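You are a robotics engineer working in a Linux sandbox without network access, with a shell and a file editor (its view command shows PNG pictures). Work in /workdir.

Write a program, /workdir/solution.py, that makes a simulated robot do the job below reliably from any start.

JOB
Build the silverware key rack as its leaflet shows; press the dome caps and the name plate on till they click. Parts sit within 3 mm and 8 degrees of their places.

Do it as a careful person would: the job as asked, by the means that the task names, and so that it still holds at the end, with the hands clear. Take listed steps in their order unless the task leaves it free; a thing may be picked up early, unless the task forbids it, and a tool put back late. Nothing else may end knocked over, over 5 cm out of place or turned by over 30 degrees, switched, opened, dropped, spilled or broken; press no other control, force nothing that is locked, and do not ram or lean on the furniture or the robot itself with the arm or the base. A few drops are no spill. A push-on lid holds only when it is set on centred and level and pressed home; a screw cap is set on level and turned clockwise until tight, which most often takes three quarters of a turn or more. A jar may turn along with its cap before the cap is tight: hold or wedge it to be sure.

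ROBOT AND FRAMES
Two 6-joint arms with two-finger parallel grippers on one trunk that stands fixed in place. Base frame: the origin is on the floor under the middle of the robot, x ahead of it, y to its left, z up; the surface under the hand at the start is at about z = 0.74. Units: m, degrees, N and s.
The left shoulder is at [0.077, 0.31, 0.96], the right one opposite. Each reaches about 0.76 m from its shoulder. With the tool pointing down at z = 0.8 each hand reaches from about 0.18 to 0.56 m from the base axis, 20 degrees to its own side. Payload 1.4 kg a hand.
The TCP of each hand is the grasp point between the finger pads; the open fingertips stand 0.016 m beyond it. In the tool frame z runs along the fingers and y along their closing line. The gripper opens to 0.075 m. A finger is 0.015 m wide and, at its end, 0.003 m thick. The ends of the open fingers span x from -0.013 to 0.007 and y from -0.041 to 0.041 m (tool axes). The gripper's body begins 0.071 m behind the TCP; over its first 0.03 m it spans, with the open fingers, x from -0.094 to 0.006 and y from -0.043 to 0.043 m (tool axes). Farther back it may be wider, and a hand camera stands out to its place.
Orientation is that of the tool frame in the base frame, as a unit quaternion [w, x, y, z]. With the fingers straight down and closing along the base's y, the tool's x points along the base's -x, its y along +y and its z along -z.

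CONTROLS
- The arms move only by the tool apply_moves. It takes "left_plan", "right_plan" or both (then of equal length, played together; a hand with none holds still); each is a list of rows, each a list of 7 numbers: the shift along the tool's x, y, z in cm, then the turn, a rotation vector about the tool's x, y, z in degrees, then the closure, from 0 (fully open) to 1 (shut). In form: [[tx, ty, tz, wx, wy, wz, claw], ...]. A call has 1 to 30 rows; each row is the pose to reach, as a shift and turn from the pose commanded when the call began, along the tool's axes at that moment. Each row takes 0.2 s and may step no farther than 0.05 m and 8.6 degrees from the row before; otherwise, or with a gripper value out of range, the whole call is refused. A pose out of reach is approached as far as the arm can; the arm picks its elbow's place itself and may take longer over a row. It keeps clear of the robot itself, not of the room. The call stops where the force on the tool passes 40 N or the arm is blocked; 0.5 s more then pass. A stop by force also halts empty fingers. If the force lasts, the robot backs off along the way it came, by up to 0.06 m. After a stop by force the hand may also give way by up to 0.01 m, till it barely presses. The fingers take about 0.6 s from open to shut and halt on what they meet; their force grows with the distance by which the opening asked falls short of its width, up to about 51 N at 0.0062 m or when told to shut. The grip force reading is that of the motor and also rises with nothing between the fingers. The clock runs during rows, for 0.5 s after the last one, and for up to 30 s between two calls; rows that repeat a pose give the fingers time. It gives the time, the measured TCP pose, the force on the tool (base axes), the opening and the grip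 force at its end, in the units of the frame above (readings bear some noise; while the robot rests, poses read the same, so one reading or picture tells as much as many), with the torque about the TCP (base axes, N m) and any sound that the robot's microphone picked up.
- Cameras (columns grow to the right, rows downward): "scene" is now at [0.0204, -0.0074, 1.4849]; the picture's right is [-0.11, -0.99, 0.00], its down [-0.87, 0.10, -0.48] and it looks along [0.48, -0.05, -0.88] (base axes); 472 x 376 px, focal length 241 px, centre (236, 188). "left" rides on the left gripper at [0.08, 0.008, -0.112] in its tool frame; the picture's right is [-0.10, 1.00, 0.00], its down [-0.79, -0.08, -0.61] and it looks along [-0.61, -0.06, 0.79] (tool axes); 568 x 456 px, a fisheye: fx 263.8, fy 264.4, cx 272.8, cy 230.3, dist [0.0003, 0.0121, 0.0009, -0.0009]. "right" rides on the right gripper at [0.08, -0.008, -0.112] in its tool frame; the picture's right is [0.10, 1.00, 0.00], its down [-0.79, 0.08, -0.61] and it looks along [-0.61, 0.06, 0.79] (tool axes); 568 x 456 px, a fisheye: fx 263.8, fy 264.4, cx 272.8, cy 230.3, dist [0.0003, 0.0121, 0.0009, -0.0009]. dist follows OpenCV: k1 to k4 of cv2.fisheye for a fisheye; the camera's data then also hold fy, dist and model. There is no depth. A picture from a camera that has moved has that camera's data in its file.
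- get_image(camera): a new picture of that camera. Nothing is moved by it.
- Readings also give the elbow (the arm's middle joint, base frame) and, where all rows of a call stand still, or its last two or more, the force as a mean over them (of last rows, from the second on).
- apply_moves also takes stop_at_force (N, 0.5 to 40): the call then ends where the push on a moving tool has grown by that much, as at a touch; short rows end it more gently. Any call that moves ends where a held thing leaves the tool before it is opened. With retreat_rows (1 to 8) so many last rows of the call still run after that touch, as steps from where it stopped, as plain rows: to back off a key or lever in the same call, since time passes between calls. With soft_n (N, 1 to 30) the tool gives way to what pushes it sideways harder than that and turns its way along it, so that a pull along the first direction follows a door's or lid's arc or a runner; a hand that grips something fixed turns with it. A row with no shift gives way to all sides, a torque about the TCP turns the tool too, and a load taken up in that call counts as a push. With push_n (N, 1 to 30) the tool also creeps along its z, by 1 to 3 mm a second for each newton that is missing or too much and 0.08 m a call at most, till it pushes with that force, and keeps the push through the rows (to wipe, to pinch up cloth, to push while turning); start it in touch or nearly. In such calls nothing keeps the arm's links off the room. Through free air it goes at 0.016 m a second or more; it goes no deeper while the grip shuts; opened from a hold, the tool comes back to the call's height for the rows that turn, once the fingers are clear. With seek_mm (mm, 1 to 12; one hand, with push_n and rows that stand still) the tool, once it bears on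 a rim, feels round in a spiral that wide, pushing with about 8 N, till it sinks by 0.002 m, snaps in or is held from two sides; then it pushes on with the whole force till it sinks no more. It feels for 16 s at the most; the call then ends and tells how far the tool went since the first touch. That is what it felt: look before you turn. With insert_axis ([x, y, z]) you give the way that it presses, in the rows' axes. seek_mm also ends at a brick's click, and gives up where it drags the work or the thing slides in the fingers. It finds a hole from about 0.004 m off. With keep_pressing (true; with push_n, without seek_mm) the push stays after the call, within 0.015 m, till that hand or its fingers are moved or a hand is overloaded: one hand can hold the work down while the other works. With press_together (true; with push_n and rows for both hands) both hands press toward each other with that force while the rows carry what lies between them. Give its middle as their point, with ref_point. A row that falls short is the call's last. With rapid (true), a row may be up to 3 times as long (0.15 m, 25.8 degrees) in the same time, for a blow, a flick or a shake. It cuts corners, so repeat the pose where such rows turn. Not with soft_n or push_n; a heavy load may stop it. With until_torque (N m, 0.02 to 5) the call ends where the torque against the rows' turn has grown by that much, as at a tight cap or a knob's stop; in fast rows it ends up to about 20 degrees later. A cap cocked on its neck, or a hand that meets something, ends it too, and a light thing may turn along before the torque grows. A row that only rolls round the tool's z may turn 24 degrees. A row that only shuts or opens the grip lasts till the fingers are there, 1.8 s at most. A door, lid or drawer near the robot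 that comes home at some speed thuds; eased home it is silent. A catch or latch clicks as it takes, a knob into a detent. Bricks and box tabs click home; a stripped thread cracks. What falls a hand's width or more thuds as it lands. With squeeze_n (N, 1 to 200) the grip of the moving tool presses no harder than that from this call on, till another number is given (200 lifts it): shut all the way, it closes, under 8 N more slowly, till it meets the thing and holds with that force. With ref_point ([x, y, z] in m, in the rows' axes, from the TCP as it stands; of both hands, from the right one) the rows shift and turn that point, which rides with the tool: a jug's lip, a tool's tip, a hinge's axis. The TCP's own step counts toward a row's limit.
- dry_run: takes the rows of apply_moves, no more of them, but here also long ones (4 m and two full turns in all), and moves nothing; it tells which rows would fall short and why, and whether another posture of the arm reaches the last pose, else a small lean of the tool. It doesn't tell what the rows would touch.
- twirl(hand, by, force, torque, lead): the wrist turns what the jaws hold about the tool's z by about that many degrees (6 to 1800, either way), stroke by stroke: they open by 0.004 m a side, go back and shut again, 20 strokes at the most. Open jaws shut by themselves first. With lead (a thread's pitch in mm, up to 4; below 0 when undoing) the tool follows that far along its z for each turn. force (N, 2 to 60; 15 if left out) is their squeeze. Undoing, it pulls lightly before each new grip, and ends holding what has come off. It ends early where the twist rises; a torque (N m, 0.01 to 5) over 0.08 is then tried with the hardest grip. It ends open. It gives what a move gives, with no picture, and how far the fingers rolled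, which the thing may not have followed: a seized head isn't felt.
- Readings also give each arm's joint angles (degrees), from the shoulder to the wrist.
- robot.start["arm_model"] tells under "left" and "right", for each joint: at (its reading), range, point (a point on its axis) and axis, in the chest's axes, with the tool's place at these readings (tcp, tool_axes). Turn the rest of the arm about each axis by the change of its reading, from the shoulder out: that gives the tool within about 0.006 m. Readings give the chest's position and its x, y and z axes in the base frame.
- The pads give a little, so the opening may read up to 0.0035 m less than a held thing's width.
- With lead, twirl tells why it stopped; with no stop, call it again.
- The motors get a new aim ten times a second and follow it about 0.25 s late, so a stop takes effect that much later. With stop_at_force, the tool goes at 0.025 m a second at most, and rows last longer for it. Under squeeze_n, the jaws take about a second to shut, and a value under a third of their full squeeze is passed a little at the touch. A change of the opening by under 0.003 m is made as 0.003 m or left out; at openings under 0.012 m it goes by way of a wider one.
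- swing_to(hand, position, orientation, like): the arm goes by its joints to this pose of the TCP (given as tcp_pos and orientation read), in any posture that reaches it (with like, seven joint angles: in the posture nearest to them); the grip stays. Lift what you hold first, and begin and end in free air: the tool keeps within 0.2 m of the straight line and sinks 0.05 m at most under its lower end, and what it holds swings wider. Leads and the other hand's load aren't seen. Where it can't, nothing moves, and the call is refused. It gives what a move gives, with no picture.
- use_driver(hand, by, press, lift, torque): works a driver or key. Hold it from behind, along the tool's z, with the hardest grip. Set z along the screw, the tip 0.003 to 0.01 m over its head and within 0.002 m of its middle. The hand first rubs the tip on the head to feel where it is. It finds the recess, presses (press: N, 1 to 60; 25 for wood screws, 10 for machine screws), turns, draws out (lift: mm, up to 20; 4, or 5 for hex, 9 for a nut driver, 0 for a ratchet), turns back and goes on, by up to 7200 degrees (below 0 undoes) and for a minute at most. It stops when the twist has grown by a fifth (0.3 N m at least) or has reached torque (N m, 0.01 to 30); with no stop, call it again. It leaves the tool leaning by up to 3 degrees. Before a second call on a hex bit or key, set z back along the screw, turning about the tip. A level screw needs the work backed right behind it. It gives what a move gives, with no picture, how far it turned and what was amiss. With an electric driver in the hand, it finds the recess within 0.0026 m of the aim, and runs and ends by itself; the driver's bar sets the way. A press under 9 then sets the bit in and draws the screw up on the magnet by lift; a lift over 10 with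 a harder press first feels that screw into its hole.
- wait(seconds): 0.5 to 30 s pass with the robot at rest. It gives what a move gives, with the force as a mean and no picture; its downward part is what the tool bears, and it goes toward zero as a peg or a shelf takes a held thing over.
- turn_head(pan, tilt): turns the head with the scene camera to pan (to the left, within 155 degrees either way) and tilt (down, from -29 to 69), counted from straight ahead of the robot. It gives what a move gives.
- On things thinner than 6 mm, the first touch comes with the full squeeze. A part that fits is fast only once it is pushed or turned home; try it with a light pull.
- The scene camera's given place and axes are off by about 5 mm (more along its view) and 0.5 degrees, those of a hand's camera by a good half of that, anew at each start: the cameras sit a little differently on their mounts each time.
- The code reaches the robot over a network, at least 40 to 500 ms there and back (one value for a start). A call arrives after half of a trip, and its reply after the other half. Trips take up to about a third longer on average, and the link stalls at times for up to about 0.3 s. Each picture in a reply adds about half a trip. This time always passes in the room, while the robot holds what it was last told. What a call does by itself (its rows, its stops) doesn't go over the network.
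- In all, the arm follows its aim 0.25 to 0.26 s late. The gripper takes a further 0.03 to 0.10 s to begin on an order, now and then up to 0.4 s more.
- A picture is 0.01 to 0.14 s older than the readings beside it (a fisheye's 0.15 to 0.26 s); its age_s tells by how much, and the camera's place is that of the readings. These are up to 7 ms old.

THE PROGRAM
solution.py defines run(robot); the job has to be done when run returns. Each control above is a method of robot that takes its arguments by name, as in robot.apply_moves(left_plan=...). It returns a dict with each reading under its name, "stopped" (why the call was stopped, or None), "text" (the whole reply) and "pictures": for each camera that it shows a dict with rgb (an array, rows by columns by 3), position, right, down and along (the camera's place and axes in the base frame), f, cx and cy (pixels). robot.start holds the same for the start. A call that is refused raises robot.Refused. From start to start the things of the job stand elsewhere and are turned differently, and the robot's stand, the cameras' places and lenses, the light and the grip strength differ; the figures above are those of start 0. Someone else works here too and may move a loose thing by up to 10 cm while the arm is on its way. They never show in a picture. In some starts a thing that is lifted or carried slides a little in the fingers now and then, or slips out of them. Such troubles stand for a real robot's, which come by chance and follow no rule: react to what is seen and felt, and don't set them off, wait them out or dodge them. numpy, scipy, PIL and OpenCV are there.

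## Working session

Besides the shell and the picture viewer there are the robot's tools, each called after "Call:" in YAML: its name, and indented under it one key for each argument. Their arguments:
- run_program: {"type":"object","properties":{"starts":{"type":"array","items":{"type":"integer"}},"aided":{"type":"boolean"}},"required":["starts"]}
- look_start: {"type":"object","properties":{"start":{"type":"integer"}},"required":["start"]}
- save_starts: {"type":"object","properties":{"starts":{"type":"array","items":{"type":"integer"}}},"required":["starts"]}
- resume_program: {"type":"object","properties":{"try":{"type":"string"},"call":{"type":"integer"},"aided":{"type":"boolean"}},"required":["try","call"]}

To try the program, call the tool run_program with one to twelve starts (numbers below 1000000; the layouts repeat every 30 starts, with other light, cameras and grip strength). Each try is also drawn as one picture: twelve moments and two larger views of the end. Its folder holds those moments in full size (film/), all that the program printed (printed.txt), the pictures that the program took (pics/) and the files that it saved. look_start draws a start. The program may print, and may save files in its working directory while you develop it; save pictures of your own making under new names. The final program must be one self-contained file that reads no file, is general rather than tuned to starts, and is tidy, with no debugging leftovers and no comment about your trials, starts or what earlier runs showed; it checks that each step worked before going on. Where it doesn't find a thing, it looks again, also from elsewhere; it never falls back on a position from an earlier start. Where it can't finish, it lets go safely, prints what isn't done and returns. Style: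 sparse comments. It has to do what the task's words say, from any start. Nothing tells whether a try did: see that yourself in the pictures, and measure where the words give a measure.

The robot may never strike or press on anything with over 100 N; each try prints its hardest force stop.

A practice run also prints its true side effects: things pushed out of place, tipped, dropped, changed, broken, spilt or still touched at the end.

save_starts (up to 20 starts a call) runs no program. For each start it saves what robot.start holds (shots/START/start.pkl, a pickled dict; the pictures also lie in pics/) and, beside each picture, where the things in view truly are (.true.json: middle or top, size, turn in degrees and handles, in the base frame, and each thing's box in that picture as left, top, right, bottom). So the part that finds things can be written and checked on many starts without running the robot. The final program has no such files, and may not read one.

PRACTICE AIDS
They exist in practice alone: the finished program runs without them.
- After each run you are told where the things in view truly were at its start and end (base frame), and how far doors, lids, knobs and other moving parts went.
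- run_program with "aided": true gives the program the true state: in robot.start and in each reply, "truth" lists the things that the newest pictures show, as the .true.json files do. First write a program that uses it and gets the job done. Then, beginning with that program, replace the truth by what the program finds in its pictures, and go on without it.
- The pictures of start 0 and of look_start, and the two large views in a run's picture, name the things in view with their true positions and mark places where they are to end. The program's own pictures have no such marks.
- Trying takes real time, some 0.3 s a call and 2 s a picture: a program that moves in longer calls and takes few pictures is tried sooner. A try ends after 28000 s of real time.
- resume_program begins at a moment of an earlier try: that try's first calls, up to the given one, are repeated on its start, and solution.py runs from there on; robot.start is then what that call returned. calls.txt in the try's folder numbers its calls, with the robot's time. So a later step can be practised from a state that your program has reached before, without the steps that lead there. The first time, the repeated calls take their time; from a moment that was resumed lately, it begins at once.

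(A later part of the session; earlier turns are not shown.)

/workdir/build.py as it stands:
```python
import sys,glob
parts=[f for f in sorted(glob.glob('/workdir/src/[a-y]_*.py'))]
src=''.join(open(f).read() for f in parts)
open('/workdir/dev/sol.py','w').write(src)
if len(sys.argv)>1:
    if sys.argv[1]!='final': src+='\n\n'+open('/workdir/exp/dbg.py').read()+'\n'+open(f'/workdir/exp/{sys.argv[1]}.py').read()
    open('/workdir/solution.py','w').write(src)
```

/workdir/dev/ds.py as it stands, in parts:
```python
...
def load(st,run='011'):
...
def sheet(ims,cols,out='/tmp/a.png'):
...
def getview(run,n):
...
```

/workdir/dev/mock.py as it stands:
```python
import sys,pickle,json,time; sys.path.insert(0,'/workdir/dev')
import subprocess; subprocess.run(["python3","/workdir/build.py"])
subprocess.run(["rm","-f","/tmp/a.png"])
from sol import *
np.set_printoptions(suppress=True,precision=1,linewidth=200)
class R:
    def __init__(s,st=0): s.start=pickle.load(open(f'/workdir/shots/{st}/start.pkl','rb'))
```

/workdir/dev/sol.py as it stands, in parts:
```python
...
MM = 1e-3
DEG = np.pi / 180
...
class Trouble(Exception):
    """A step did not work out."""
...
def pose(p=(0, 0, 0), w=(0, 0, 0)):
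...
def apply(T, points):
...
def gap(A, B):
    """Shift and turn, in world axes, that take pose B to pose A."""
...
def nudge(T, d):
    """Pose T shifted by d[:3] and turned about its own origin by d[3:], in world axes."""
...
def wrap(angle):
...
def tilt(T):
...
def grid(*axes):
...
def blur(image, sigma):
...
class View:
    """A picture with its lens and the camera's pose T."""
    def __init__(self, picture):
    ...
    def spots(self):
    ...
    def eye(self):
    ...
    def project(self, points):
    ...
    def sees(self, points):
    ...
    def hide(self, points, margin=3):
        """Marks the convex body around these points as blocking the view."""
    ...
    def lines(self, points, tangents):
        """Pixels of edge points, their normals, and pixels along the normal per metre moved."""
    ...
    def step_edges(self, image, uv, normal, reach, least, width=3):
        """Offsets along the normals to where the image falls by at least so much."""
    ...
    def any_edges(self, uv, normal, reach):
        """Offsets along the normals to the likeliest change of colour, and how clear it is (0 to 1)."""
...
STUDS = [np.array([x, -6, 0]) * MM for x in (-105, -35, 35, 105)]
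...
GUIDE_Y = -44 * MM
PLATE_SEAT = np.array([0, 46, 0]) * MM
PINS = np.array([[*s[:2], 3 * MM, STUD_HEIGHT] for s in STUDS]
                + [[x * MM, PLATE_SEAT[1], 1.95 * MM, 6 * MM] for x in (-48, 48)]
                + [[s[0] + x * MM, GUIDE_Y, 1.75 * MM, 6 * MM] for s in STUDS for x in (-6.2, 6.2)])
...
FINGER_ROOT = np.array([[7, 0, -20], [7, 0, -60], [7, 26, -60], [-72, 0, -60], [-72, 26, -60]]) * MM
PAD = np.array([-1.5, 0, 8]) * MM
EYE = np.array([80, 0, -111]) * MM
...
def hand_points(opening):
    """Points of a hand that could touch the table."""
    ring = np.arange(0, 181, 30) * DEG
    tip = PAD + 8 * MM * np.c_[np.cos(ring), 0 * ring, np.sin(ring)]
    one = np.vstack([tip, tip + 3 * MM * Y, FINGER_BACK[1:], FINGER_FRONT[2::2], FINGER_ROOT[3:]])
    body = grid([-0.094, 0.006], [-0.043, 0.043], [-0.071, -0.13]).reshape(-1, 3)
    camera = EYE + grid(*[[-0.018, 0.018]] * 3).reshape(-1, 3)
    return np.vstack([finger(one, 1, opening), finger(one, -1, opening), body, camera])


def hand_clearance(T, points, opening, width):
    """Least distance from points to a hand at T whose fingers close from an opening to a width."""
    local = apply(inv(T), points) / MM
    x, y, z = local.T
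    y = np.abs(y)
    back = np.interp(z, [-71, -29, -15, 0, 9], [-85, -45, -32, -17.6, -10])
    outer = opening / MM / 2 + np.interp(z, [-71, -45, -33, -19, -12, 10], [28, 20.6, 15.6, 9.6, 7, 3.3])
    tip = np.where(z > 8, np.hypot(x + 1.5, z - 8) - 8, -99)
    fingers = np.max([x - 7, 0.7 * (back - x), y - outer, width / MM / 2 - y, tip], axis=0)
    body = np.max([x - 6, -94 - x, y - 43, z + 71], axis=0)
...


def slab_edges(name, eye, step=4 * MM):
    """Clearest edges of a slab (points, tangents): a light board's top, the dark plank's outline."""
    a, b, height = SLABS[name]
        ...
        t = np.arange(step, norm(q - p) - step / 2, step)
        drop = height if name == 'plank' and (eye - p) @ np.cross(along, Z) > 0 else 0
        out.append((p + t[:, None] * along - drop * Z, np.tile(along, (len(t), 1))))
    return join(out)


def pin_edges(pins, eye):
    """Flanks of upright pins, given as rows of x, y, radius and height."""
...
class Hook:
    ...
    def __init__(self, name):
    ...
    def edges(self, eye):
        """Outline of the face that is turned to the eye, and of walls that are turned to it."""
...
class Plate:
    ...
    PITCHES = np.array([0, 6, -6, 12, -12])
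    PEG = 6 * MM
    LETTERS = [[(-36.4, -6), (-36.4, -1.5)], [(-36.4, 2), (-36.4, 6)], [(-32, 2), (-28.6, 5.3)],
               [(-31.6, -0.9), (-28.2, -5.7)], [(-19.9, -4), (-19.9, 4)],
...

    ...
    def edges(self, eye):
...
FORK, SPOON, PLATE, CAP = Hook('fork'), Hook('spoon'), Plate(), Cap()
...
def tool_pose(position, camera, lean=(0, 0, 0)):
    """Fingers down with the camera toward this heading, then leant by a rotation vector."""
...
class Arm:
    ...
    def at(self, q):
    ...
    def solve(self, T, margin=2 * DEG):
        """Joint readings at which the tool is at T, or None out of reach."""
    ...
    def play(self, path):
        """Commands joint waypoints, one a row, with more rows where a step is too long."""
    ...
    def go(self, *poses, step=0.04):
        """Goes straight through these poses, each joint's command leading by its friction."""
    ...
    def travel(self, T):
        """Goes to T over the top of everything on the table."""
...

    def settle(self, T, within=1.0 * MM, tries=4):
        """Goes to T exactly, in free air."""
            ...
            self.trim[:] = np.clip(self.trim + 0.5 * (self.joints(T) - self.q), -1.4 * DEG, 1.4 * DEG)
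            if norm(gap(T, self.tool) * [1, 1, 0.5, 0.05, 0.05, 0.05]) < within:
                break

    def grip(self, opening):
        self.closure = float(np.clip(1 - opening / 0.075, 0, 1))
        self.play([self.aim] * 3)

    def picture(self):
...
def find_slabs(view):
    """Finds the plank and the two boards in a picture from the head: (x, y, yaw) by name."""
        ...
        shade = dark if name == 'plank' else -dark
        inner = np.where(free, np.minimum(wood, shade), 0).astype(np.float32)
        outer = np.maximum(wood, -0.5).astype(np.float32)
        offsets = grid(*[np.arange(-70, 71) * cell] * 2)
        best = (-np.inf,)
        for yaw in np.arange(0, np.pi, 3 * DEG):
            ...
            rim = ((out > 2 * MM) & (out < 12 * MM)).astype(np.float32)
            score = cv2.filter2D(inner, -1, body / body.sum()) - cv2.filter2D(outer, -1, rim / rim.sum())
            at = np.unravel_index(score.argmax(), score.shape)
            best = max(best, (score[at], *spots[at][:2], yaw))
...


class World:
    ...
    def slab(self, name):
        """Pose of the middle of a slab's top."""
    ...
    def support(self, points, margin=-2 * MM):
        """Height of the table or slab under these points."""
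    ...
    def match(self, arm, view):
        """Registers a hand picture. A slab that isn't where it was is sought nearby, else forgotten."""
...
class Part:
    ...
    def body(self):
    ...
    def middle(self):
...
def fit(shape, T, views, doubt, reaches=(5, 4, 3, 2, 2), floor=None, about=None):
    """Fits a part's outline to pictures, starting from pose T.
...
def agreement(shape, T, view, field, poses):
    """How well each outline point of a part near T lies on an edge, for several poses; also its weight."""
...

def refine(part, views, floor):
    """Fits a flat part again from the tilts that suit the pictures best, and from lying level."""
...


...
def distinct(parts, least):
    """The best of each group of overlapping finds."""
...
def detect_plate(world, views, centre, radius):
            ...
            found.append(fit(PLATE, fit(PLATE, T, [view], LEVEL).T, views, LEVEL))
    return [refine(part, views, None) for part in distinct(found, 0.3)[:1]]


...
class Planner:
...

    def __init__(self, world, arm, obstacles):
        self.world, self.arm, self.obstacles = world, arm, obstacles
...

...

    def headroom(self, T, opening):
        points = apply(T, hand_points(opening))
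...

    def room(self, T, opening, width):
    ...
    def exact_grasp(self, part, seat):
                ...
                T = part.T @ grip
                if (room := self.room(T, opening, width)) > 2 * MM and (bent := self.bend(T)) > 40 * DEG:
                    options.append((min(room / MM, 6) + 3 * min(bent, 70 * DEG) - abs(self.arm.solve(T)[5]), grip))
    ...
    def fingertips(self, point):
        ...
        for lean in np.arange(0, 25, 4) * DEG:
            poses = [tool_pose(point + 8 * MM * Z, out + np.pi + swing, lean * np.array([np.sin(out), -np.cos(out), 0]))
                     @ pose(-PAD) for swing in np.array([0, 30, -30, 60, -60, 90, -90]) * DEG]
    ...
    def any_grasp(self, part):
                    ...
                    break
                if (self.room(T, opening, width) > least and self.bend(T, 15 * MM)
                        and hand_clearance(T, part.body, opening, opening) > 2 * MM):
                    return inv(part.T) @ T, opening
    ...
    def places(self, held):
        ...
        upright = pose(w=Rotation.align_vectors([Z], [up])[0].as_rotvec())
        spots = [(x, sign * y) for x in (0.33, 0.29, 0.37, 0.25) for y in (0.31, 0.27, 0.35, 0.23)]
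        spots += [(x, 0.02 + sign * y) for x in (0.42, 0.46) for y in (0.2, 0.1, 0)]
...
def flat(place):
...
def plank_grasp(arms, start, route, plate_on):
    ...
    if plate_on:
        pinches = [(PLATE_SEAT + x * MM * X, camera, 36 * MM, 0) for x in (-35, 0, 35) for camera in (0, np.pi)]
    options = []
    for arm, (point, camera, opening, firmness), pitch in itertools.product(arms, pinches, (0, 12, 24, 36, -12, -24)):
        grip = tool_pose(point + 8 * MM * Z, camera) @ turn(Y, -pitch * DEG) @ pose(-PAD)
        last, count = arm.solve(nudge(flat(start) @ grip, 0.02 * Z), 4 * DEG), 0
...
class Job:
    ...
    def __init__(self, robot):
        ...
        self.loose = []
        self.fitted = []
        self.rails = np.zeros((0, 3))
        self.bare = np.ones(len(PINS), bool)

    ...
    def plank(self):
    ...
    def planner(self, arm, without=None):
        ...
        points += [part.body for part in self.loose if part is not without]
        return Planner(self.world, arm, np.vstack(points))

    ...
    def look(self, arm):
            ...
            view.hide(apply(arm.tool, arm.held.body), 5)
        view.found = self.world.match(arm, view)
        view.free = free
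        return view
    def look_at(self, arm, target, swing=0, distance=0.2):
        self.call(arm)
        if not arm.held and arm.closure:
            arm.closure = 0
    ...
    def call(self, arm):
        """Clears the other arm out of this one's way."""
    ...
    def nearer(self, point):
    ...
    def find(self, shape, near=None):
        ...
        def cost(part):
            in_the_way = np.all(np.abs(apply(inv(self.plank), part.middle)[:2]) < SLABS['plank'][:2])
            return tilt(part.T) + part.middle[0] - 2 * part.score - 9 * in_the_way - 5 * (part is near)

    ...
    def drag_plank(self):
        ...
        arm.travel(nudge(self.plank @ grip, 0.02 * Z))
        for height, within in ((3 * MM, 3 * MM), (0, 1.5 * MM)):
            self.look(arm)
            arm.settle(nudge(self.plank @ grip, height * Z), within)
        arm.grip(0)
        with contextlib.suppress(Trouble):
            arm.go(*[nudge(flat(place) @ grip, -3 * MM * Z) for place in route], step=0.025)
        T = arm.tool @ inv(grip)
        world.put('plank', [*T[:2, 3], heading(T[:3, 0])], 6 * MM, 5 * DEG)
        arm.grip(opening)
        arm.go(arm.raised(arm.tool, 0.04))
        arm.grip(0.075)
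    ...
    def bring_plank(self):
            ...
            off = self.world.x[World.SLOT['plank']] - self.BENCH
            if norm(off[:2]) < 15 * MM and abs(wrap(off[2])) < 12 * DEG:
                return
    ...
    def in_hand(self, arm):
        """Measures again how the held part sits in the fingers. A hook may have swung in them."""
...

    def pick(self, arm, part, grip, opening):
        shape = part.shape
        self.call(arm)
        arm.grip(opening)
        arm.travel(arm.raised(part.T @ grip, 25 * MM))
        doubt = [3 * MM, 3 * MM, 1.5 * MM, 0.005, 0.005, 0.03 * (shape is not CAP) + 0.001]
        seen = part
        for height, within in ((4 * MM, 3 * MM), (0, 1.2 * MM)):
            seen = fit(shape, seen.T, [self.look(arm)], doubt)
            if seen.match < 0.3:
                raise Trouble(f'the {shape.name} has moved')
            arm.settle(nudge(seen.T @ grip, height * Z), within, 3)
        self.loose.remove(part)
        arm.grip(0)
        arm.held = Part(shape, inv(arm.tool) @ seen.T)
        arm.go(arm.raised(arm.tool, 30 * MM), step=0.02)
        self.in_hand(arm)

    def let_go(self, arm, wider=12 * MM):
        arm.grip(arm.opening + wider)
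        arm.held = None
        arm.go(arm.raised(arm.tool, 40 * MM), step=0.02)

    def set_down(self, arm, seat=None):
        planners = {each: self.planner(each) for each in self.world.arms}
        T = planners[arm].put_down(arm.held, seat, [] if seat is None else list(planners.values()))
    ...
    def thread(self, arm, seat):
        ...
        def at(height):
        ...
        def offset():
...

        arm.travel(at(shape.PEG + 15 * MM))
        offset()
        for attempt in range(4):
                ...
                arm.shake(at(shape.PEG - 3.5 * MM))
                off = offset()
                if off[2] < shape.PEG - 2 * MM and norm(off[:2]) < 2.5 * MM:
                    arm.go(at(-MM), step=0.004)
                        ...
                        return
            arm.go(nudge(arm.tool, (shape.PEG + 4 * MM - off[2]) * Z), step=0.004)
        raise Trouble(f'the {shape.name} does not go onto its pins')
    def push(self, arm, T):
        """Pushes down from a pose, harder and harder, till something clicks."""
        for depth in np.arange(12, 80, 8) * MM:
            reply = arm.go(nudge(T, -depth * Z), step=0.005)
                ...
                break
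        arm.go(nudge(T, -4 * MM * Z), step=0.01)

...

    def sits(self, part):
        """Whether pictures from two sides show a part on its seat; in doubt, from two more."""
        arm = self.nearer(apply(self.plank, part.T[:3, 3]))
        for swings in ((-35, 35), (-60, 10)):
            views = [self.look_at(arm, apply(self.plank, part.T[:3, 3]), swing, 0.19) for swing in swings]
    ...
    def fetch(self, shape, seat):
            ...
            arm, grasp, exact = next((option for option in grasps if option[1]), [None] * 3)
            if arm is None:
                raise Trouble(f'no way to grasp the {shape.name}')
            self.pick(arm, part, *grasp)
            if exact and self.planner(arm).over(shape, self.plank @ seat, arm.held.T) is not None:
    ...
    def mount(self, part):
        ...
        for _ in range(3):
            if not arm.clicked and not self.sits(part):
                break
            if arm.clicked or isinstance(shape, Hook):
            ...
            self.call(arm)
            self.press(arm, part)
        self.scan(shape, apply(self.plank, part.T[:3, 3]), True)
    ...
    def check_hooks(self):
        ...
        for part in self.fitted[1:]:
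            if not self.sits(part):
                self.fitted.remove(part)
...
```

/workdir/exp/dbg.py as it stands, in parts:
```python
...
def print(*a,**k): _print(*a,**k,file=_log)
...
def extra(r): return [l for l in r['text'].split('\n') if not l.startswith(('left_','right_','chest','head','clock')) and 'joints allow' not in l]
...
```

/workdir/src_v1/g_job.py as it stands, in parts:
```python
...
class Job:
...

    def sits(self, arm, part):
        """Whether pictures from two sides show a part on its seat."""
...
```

Call:
resume_program:
  try: "027_start7"
  call: 53
  aided: true

```text
start 7: the program ran to its end; ended at 144 s after 0 calls; force stops 0; side effects: rack plank is still touched; picture: runs/028_start7/film.png
truly, at the start (base frame, m): key rack plank middle [0.572, 0.05, 0.749], turned 89.0 degrees; spoon hook middle [0.526, 0.342, 0.769], turned -108.0 degrees; fork hook middle [0.566, 0.456, 0.769], turned -108.0 degrees; fork hook middle [0.548, 0.399, 0.769], turned -108.0 degrees; spoon hook middle [0.508, 0.285, 0.769], turned -108.0 degrees; dome cap middle [0.434, -0.352, 0.747], turned 49.0 degrees; dome cap middle [0.504, -0.361, 0.747], turned -45.0 degrees; dome cap middle [0.477, -0.138, 0.747], turned -9.0 degrees; dome cap middle [0.495, -0.245, 0.755], turned -157.0 degrees; name plate middle [0.545, -0.25, 0.762], turned -90.0 degrees; hook board middle [0.539, 0.37, 0.744], turned -108.0 degrees; trim board middle [0.51, -0.25, 0.75], turned -90.0 degrees
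truly, at the end (base frame, m): key rack plank middle [0.302, 0.026, 0.749], turned 86.0 degrees; spoon hook middle [0.526, 0.342, 0.769], turned -108.0 degrees; fork hook middle [0.566, 0.456, 0.769], turned -108.0 degrees; fork hook middle [0.548, 0.399, 0.769], turned -108.0 degrees; dome cap middle [0.434, -0.352, 0.747], turned 49.0 degrees; dome cap middle [0.504, -0.361, 0.747], turned -45.0 degrees; dome cap middle [0.477, -0.138, 0.747], turned -9.0 degrees; dome cap middle [0.495, -0.245, 0.755], turned -157.0 degrees; name plate middle [0.545, -0.25, 0.762], turned -90.0 degrees; trim board middle [0.51, -0.25, 0.75], turned -90.0 degrees; key rack leaflet middle [0.763, -0.043, 0.873], turned -87.0 degrees; hook board middle [0.539, 0.37, 0.744], turned -108.0 degrees
["left hand out of reach, approached as far as the arm can: row 1 (row 1: the arm can't take that pose from this posture; short by 0.0 m and 3.0 degrees)"] [54.6, 49.1, 0.0, 83.6, 46.6, 91.7, -40.1] [-13.6, -14.7, 0.0, 110.1, 71.9, 85.1, -11.6] [0.3244, -0.0149, 0.7711] [0.2686, -0.3447, 1.0079] 0.0559 0.0749
```

```bash
cd /workdir; sed -n 199,212p runs/027_start48/log.txt | cut -c1-200; ls runs/027_start48/pics | grep scene; cd dev; python3 vw.py 027_start49 55:140,20,440,260 57:160,100,400,300 58 59 60 61:140,20,440,260 62 63:160,100,400,300 86
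```

```text
[v158 t1180] o16.5   held pad [ 1.6 -0.1  9.9] up [ 0.1 -0.3] m 0.57 on plank [35.4 -5.5  3.6] [-0.1 -0.  30. ]

  TROUBLE the plank has moved
  TRUE dome cap [0.305, 0.118, 0.76] 141.0 0 [0.752, 0.767] rel [104.9  -5.7  10. ] 49
  TRUE dome cap [0.307, 0.048, 0.761] -167.0 1 [0.754, 0.769] rel [34.8 -5.2 11. ] 101
cap: the plank has moved
> free_hands
> overview
> set_down right
[v159 t1196] o16.3 settle [-0.  -0.4  0.1] > let_go right

  TROUBLE a place cannot be looked at
cap: a place cannot be looked at
> free_hands
000_scene.json
000_scene.png
006_scene.json
006_scene.png
566_scene.json
566_scene.png
```

View /tmp/a.png

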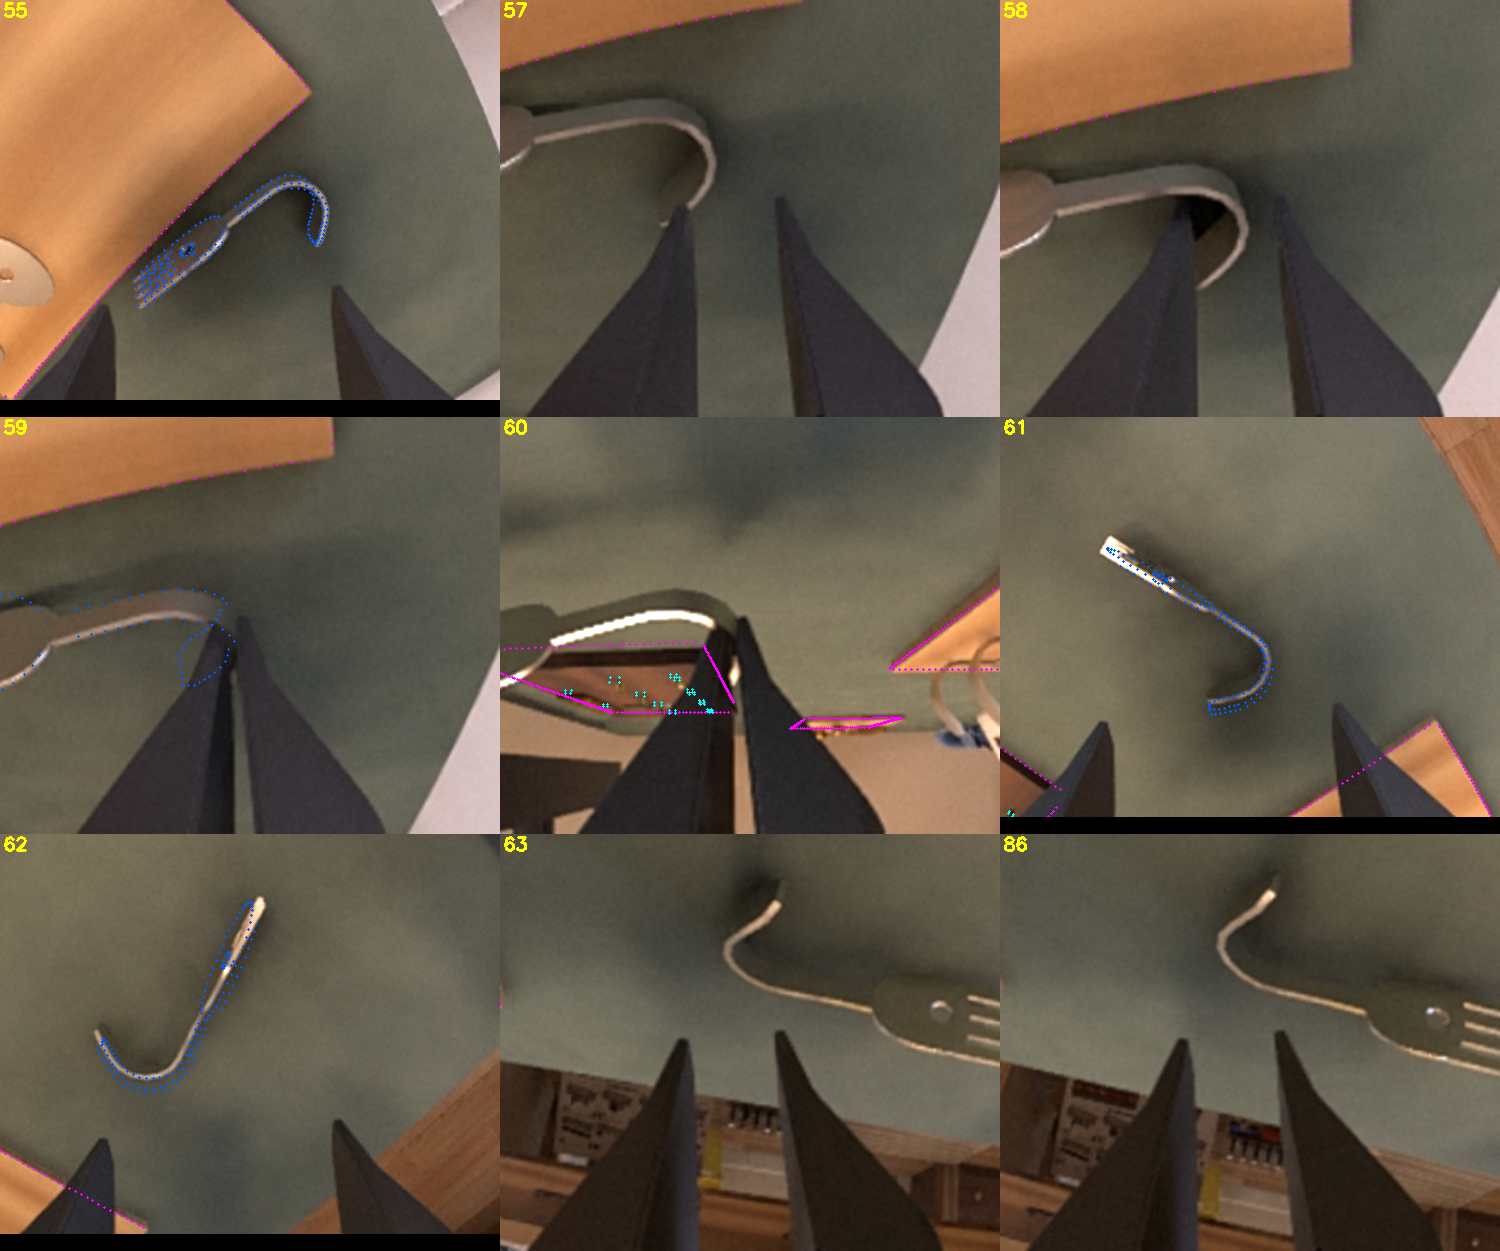

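```bash
cd /workdir/dev; cat > t4.py <<'E'
from ds import *
ims=[]
for f in sys.argv[1:]:
  for g in sorted(glob.glob(f'/workdir/runs/{f}/pics/*_scene.png'))[-1:]:
    d=json.load(open(g[:-3]+'json'));d['rgb']=cv2.imread(g)[...,::-1];v=View(d);F=find_slabs(v);print(f,{k:(x*[1e3,1e3,1/DEG]) for k,x in F.items()})
    im=cv2.resize(d['rgb'],None,fx=2,fy=2,interpolation=cv2.INTER_CUBIC)
    for k,x in F.items():
        for p in v.project(apply(flat(x),slab_edges(k,Z)[0])): cv2.circle(im,tuple(np.int32(p*2+1)),1,(255,0,255) if k=='plank' else (0,0,255),-1)
    ims.append(im[100:600,100:850])
sheet(ims,2)
E
python3 t4.py 027_start48 027_start49 027_start7 027_start38
```

```text
027_start48 {'plank': array([315., 600.,   0.]), 'hook board': array([510. , 307.5,  90. ]), 'trim board': array([ 497.5, -245. ,   90. ])}
027_start49 {'plank': array([260.,  30.,  93.]), 'hook board': array([497.5, 252.5,  90. ]), 'trim board': array([ 490., -345.,   90.])}
027_start7 {'plank': array([295. ,  27.5,  87. ]), 'hook board': array([532.5, 370. ,  72. ]), 'trim board': array([ 505., -250.,   90.])}
027_start38 {'plank': array([362.5,  -0. , 174. ]), 'hook board': array([500., 370.,  96.]), 'trim board': array([ 500. , -212.5,   90. ])}
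```

View /tmp/a.png

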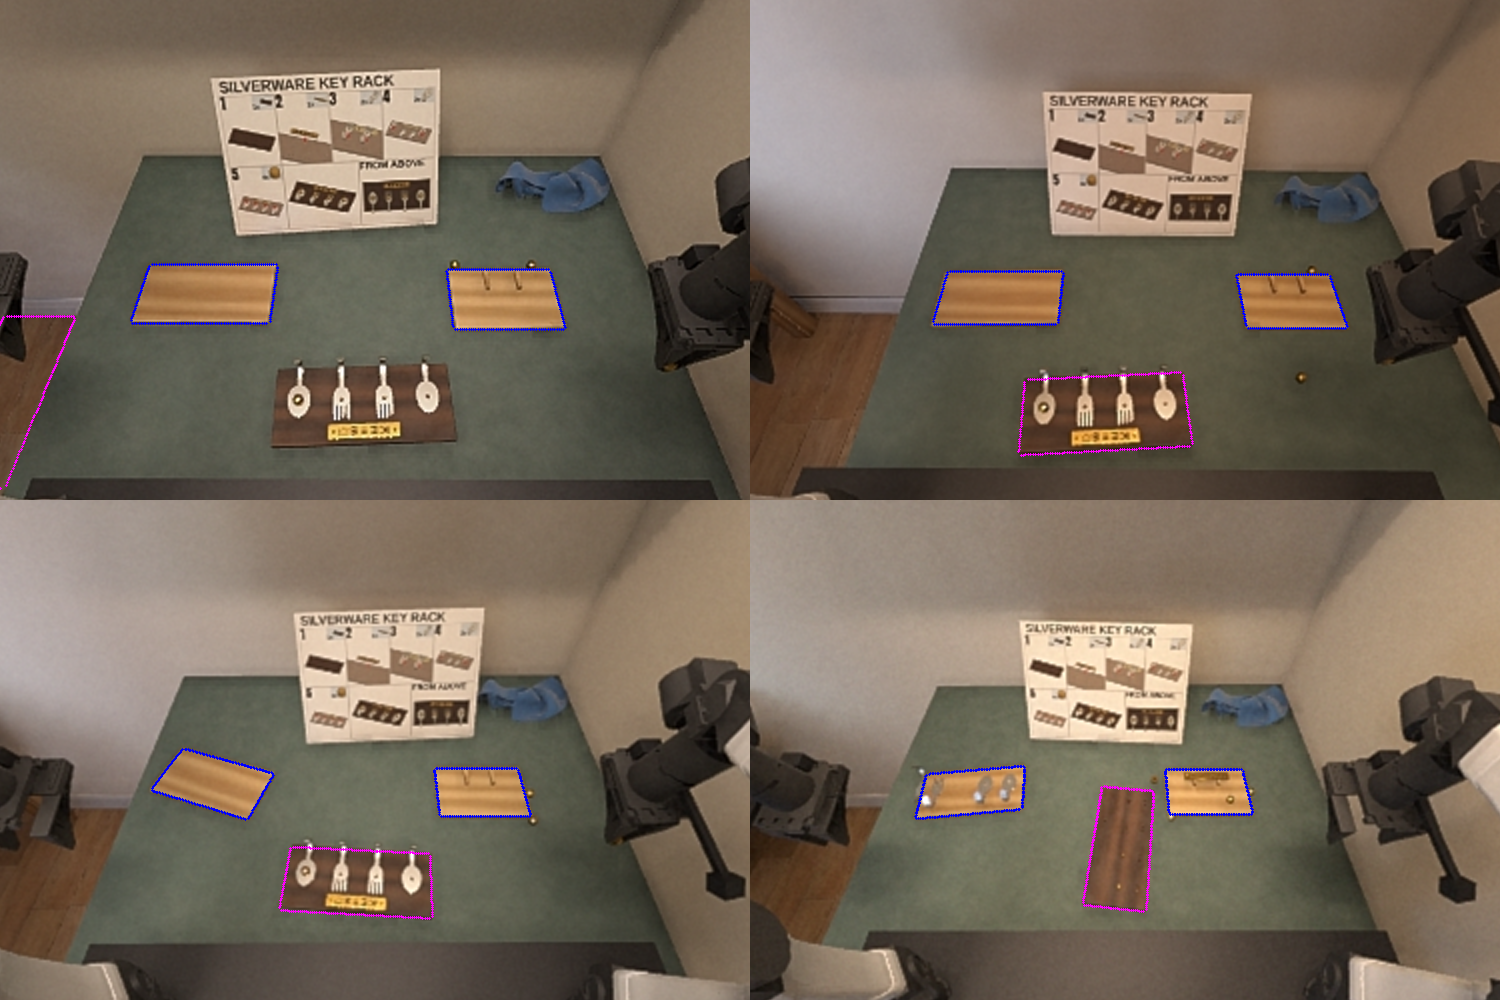

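```bash
cd /workdir/dev; cat > t3.py <<'E'
from ds import *
import re
np.set_printoptions(precision=2)
for run in ('027_start7','027_start49','027_start48','027_start4','027_start57'):
    L=open(f'/workdir/runs/{run}/log.txt').read();L=L[L.index('=== MOUNT cap'):]
    ns=[int(n) for n,a,b in re.findall(r'\[v(\d+) t\d+\](?: [ht]\d+/\d+)* p(\d+)/(\d+)',L) if int(b)>85]
    N=20;A=np.zeros((N,N));B=np.zeros(N);out=[]
    for n in ns:
        w,v=getview(run,n)
        if 'plank' not in v.slabs: continue
        T=v.slabs['plank'];eye=apply(inv(T),v.eye)
        if v.arm.held: v.hide(apply(v.d['tool'],v.arm.held.body),5)
        wood=np.clip(v.red-np.percentile(v.red[v.free>0],15),0.08,0.36)
        G=[]
        def add(p,t,f,extra,wt=1):
            P=apply(T,p);s=v.sees(P)&(norm(P-v.eye,axis=1)<.3)
            if s.sum()<5: return
            uv,nm,sl=v.lines(P[s],t[s]@T[:3,:3].T);o,ok=f(uv,nm);loc=sl@T[:3,:3]
            G.append((np.c_[sl,np.cross(P[s]-T[:3,3],sl)],extra(p[s],t[s],loc),o,ok*wt))
        def E(n,**k):
            e=np.zeros((n,N))
            for i,x in k.items(): e[:,int(i[1:])]=x
            return e
        add(*slab_edges('plank',eye),lambda uv,nm:v.step_edges(wood,uv,nm,3,.09),lambda p,t,l:E(len(p),c3=l[:,1]*(p[:,1]>.064),c4=l[:,1]*(p[:,1]<-.064),c5=l[:,0]*np.sign(p[:,0])*(abs(p[:,0])>.144),c6=l[:,2]*(p[:,2]<-.005)))
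        add(*pin_edges(PINS[w.pins],eye),lambda uv,nm:v.step_edges(v.yellow,uv,nm,2,.12,1.75),lambda p,t,l:E(len(p)),2)
        p,t=PLATE.marks;add(p+PLATE_SEAT,t,lambda uv,nm:v.any_edges(uv,nm,2),lambda p,t,l:E(len(p),c0=l[:,0],c1=l[:,1],c2=l[:,2]))
        for i,(s,sh) in enumerate(zip(STUDS,(SPOON,FORK,FORK,SPOON))):
            p,t=sh.edges(eye-s);m=(p[:,2]<.003)&(p[:,2]>.002)&(p[:,1]>-.025)
            add(p[m]+s,t[m],lambda uv,nm:v.any_edges(uv,nm,2),lambda p,t,l:E(len(p),c7=l[:,2],**{f'c{8+2*i}':l[:,0],f'c{9+2*i}':l[:,1],f'c{16+i}':1e3}))
        if len(G)<3: continue
        H,Ex,o,ok=[np.concatenate(x) for x in zip(*G)]
        ok=ok/(1+(o/2)**2)
        Hw=H.T*ok;Pj=np.linalg.inv(Hw@H+np.diag([1/.003**2]*3+[1/.02**2]*3));Ew=Ex.T*ok
        A+=Ew@Ex-Ew@H@Pj@Hw@Ex;B+=Ew@o-Ew@H@Pj@Hw@o
    x=np.linalg.solve(A+np.eye(N)/.002**2,B)*1e3
    print(run,len(ns),'marks xyz',x[:3],'edges',x[3:6],'foot z',x[6:7],'hook z',x[7:8],x[8:16])
E
python3 t3.py; cd ..; grep -h -A2 "> thread" runs/027_start{7,4,57,48}/log.txt | grep "o16" | grep settle | sed 's/.*on plank//' | cut -c1-18 | tr '\n' ' '
```

```text
027_start7 32 marks xyz [0.12 0.07 1.14] edges [-0.19  0.09 -0.06] foot z [1.5] hook z [0.5] [ 0.02 -0.81  0.22 -0.33  0.32 -0.22  0.28  0.22]
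027_start49 35 marks xyz [0.09 0.14 1.27] edges [-0.17  0.13 -0.1 ] foot z [1.57] hook z [0.62] [-0.52 -0.23  0.01  0.58 -0.49 -0.03  0.25 -0.58]
027_start48 9 marks xyz [0.04 0.14 1.49] edges [0.14 0.02 0.11] foot z [1.81] hook z [0.79] [-0.9  -0.83  0.24 -0.24  0.39 -0.03  0.27 -0.71]
027_start4 29 marks xyz [0.19 0.09 1.27] edges [-0.04 -0.01 -0.2 ] foot z [0.63] hook z [0.59] [-0.53 -0.28  0.14  0.18 -0.05 -0.07  0.25 -0.59]
027_start57 25 marks xyz [0.3  0.21 0.73] edges [ 0.09  0.02 -0.19] foot z [0.4] hook z [0.29] [-0.13 -0.18 -0.16  0.24 -0.2  -0.02 -0.24 -0.4 ]
 [101.   -5.8   5.  [32.6 -3.5  5.6]   [32.9 -3.1  6.3]   [-30.2  -2.9   5.  [-104.4   -1.7     [97.7 -5.5  6.4]   [32.5 -0.3  5.7]   [-31.7  -3.2   6.  [-103.1    0.2     [111.3 -10.    6.  [40.5 -0.6  6.4]   [-29.2  -2.8   6.  [109.8 -12.5   5.  [36.9 -2.4  5.8]  
```

```bash
cd /workdir; cat > dev/ed.py <<'E'
def sub(f,a,b,n=1):
    s=open(f).read();assert s.count(a)>=1,(f,a);open(f,'w').write(s.replace(a,b) if n==0 else s.replace(a,b,n))
def block(f,start,end,new):
    s=open(f).read();i=s.index(start);j=s.index(end,i) if end else len(s);open(f,'w').write(s[:i]+new+s[j:])
A,B,C,D,E,F,G=['/workdir/src/'+n+'.py' for n in ('a_core','b_shapes','c_arm','d_world','e_see','f_plan','g_job')]
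E
cd dev; python3 - <<'EOF'
from ed import *
sub(B,"PLATE_SEAT = np.array([0, 46, 0]) * MM","PLATE_SEAT = np.array([0, 46, 0.7]) * MM")
sub(B,"    PEG = 6 * MM\n","    PEG = 5.3 * MM\n")
sub(B,"PAD = np.array([-1.5, 0, 8]) * MM","PAD = np.array([-1.8, 0, 9.5]) * MM\nTIP = 8 * MM\nWRIST = np.array([-44, 0, -167]) * MM")
sub(B,"tip = PAD + 8 * MM *","tip = PAD + TIP *")
sub(B,"np.where(z > 8, np.hypot(x + 1.5, z - 8) - 8, -99)","np.where(z > PAD[2] / MM, np.hypot(x - PAD[0] / MM, z - PAD[2] / MM) - TIP / MM, -99)")
sub(B,"        drop = height if name == 'plank' and (eye - p) @ np.cross(along, Z) > 0 else 0\n","        drop = (name == 'plank') * (height - 0.7 * MM if (eye - p) @ np.cross(along, Z) > 0 else 0.5 * MM)\n")
sub(C,"        self.play([self.aim] * 3)\n","        with contextlib.suppress(Trouble):\n            self.play([self.aim] * 3)\n")
sub(C,"def settle(self, T, within=1.0 * MM, tries=4):","def settle(self, T, within, tries=3):")
sub(C,"[1, 1, 0.5, 0.05, 0.05, 0.05]","[1, 1, 0.7, 0.05, 0.05, 0.05]")
# slabs
sub(D,"        inner = np.where(free, np.minimum(wood, shade), 0).astype(np.float32)\n        outer = np.maximum(wood, -0.5).astype(np.float32)\n",
      "        inner = np.where(free, np.minimum(wood, shade), 0).astype(np.float32)\n        outer = np.where(free, np.maximum(wood, -0.5), 0.5).astype(np.float32)\n        aside = np.maximum(np.abs(spots[..., 1]) - (0.25 if name == 'plank' else 0.5), 0)\n")
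sub(D,"rim / rim.sum())\n            at =","rim / rim.sum()) - 3 * aside\n            at =")
# plate on the table
sub(E,"    return [refine(part, views, None) for part in distinct(found, 0.3)[:1]]\n","""    found = [refine(part, views, None) for part in distinct(found, 0.3)[:1]]
    return [refine(part, views, world.support) if min(part.body[:, 2] - world.support(part.body)) < 4 * MM else part
            for part in found]
""")
sub(E,"def refine(part","""def track(part, view):
    \"\"\"Fits a part that was measured before to a new picture, also from the shift that suits it best.\"\"\"
    shape = part.shape
    poses = np.array([nudge(part.T, d) for d in grid(*[np.arange(-7, 8) * MM] * 2, [0]).reshape(-1, 3)])
    on_edge, weight, _ = agreement(shape, part.T, view, blur(view.grain, 1), poses)
    doubt = [3 * MM, 3 * MM, 1.5 * MM, 0.005, 0.005, 0.001 if shape is CAP else 0.03]
    near, far = [fit(shape, T, [view], doubt) for T in (part.T, poses[(on_edge * weight).sum(1).argmax()])]
    return far if far.match > near.match + 0.08 else near


def refine(part""")
block(F,"    def __init__(self, world, arm, obstacles):","    def headroom",'''    def __init__(self, world, arm, obstacles, misses):
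        self.world, self.arm, self.obstacles, self.misses = world, arm, obstacles, misses
        self.grips = None

    def bend(self, T, rise=25 * MM):
        """How far the elbow stays bent at a pose and above it, 0 out of reach. A straight arm is unsteady."""
        if apply(T, WRIST)[1] < min(T[1, 3], -0.33) - 0.09:  # a wall stands at the table's right end
            return 0
        raised = self.arm.solve(nudge(T, Z * rise), 3 * DEG)
        q = None if raised is None else self.arm.solve(T, 3 * DEG)
        return 0 if q is None else min(q[2], raised[2])

    def missed(self, T):
        return any(norm(gap(T, miss) * [1, 1, 1, 0.07, 0.07, 0.07]) < 15 * MM for miss in self.misses)

''')
sub(F,"                if (room := self.room(T, opening, width)) > 2 * MM and (bent := self.bend(T)) > 40 * DEG:","                room = 0 if self.missed(T) else self.room(T, opening, width)\n                if room > 2 * MM and (bent := self.bend(T)) > 40 * DEG:")
sub(F,"self.bend(T, 15 * MM)\n","self.bend(T, 15 * MM) and not self.missed(T)\n")
sub(F,"tool_pose(point + 8 * MM * Z, out","tool_pose(point + TIP * Z, out")
sub(F,"[(PLATE_SEAT + x * MM * X, camera, 36 * MM, 0) for x in (-35, 0, 35) for camera in (0, np.pi)]","[(PLATE_SEAT, camera, 32 * MM, 0) for camera in (0, np.pi)]")
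sub(F,"tool_pose(point + 8 * MM * Z, camera)","tool_pose(point + TIP * Z, camera)")
sub(F,"for y in (0.31, 0.27, 0.35, 0.23)]","for y in (0.3, 0.26, 0.34, 0.22)]")

sub(G,"        self.fitted = []\n","        self.fitted = []\n        self.misses = []\n")
sub(G,"np.vstack(points))","np.vstack(points), self.misses)")
sub(G,"        view.found = self.world.match(arm, view)\n","""        for part in self.fitted:
            if isinstance(part.shape, Hook):
                curl = apply(self.world.slab('plank'), part.body[part.body[:, 2] > 4 * MM])
                if view.sees(curl).any():
                    view.hide(curl, 3)
        view.found = self.world.match(arm, view)
""")
sub(G,"            return tilt(part.T) + part.middle[0] - 2 * part.score - 9 * in_the_way - 5 * (part is near)",
"""            misses = sum(norm(part.middle - T[:3, 3]) < np.ptp(shape.body) / 2 + 0.01 for T in self.misses)
            return tilt(part.T) + part.middle[0] - 2 * part.score + 3 * misses - 9 * in_the_way - 5 * (part is near)""")
block(G,"        for height, within in ((3 * MM, 3 * MM), (0, 1.5 * MM)):","        arm.grip(0)\n        with","""        for height, within in ((9 * MM, 3 * MM), (4 * MM, 2 * MM)):
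            self.look(arm)
            arm.settle(nudge(self.plank @ grip, height * Z), within)
        arm.go(nudge(self.plank @ grip, -MM * Z))
""")
sub(G,"            if norm(off[:2]) < 15 * MM and abs(wrap(off[2])) < 12 * DEG:","            if norm(off[:2]) < (30 if self.fitted else 16) * MM and abs(wrap(off[2])) < (16 if self.fitted else 10) * DEG:")
block(G,"    def pick(self","    def set_down",'''    def pick(self, arm, part, grip, opening):
        self.call(arm)
        self.misses.append(part.T @ grip)
        arm.grip(opening)
        arm.travel(arm.raised(part.T @ grip, 25 * MM))
        seen = part
        for height, within in ((5 * MM, 3 * MM), (0, 1.3 * MM)):
            seen = track(seen, self.look(arm))
            if seen.match < (0.3 if tilt(part.T) < 45 * DEG else 0.2):
                raise Trouble(f'the {part.shape.name} has moved')
            arm.settle(nudge(seen.T @ grip, height * Z), within)
        self.loose.remove(part)
        arm.grip(0)
        arm.held = Part(part.shape, inv(arm.tool) @ seen.T)
        arm.go(arm.raised(arm.tool, 30 * MM), step=0.02)
        self.in_hand(arm)
        self.misses.pop()

    def let_go(self, arm):
        arm.grip(arm.opening + 12 * MM)
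        arm.held = None
        back = arm.raised(arm.tool @ pose(-20 * MM * Z), 0)
        arm.go(back, arm.raised(back, 25 * MM), step=0.02)

''')
sub(G,"        arm.travel(at(shape.PEG + 15 * MM))\n",'''        def threaded(off):
            """It has sunk onto the pins, or is centred on them with the fingertips down on the plank."""
            if apply(inv(self.plank) @ arm.tool, PAD)[2] < TIP + 2.5 * MM and norm(off[:2]) < 1.1 * MM:
                return True
            return off[2] < shape.PEG - 2 * MM and norm(off[:2]) < 2.5 * MM

        arm.travel(at(shape.PEG + 15 * MM))
''')
block(G,"                off = offset()\n                if off[2]","            arm.go(nudge(arm.tool, (shape","""                if threaded(off := offset()):
                    arm.go(at(-MM), step=0.004)
                    if threaded(off := offset()):
                        return
""")
block(G,"        for depth in np.arange(12","        arm.go(nudge(T, -4","""        with contextlib.suppress(Trouble):
            for depth in np.arange(12, 80, 8) * MM:
                reply = arm.go(nudge(T, -depth * Z), step=0.005)
                if arm.clicked or reply[arm.side + '_mean force'][2] > 31:
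                    break
""")
sub(G,"    def sits(self, part):","    def sits(self, arm, part):")
sub(G,"        arm = self.nearer(apply(self.plank, part.T[:3, 3]))\n","")
sub(G,"not self.sits(part):\n                break","not self.sits(arm, part):\n                break")
sub(G,"if not self.sits(part):","if not self.sits(self.left, part):")
sub(G,"            self.call(arm)\n            self.press","            self.press")
sub(G,"            if arm is None:\n","            if arm is None:\n                self.misses.clear()\n")
EOF
python3 - <<'E'
from ds import *
import os
bad=0;lo=9
for g in sorted(glob.glob('/workdir/runs/0[12]*/pics/*_scene.png')):
    d=json.load(open(g[:-3]+'json'))
    if g.endswith('000_scene.png') or '/011_' not in g and '/027_' not in g: continue
    d['rgb']=cv2.imread(g)[...,::-1];F=find_slabs(View(d));print(g[14:25],g[-13:-10],len(F),F.get('plank',np.zeros(3))*[1e3,1e3,1/DEG],end='; ')
E
python3 vw.py 027_start38 7 8; cd ..; python3 build.py full
```

```text
011_start34 006 3 [472.5 -60.   87. ]; 011_start36 006 3 [467.5  25.   12. ]; 011_start38 006 3 [467.5  87.5 168. ]; 011_start41 006 3 [ 497.5 -130.     0. ]; 011_start48 006 3 [487.5  15.  135. ]; 011_start49 006 3 [447.5 -60.    0. ]; 011_start52 006 2 [457.5 142.5 153. ]; 011_start53 006 3 [462.5 -12.5 177. ]; 011_start57 006 3 [475. -20. 165.]; 011_start59 006 3 [467.5  17.5   6. ]; 027_start38 006 3 [467.5  87.5 168. ]; 027_start38 039 3 [510.  137.5 168. ]; 027_start38 072 3 [362.5  -0.  174. ]; 027_start4/ 006 3 [465.  -67.5  87. ]; 027_start48 006 3 [487.5  15.  135. ]; 027_start48 566 3 [295.   12.5  93. ]; 027_start49 006 3 [447.5 -60.    0. ]; 027_start49 675 3 [260.  30.  93.]; 027_start49 741 3 [260.  30.  93.]; 027_start49 781 3 [260.  30.  93.]; 027_start49 817 3 [260.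  30.  93.]; 027_start49 849 3 [260.  30.  93.]; 027_start49 887 3 [260.  30.  93.]; 027_start49 919 3 [260.  30.  93.]; 027_start49 957 3 [260.  30.  93.]; 027_start57 006 3 [475. -20. 165.]; 027_start57 053 3 [407.5 -20.  150. ]; 027_start57 083 3 [320.  -12.5 126. ]; 027_start7/ 006 3 [567.5  50.   90. ]; 027_start7/ 450 3 [295.   27.5  87. ]; 
```

View /tmp/a.png

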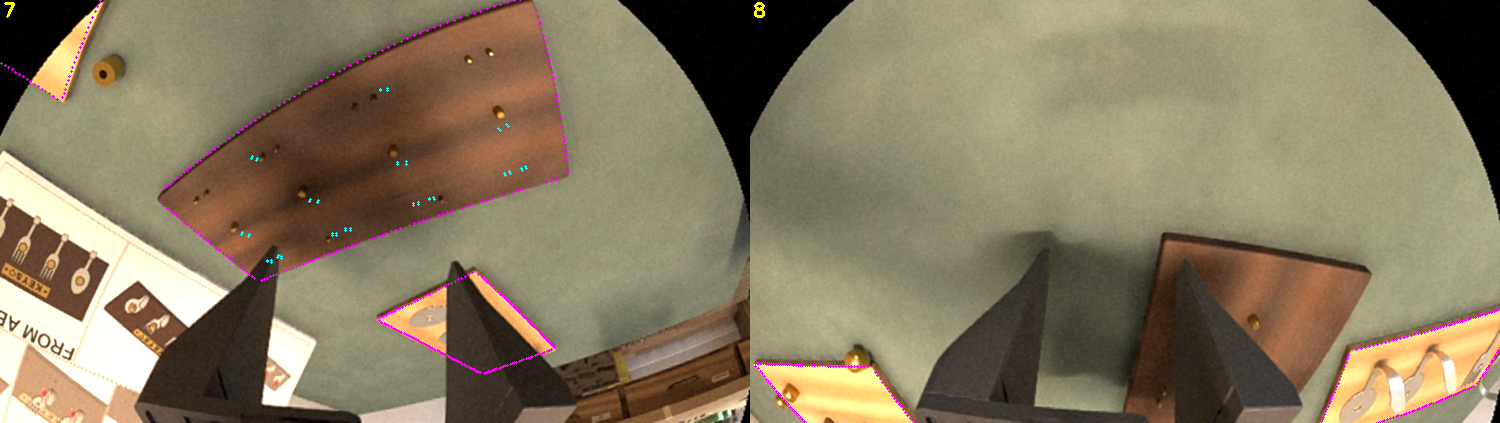

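```bash
cd /workdir/dev; python3 t4.py 011_start52 011_start53
```

```text
011_start52 {'plank': array([457.5, 142.5, 153. ]), 'trim board': array([ 500. , -132.5,   90. ])}
011_start53 {'plank': array([462.5, -12.5, 177. ]), 'hook board': array([565. , 342.5,  99. ]), 'trim board': array([ 505., -250.,   90.])}
```

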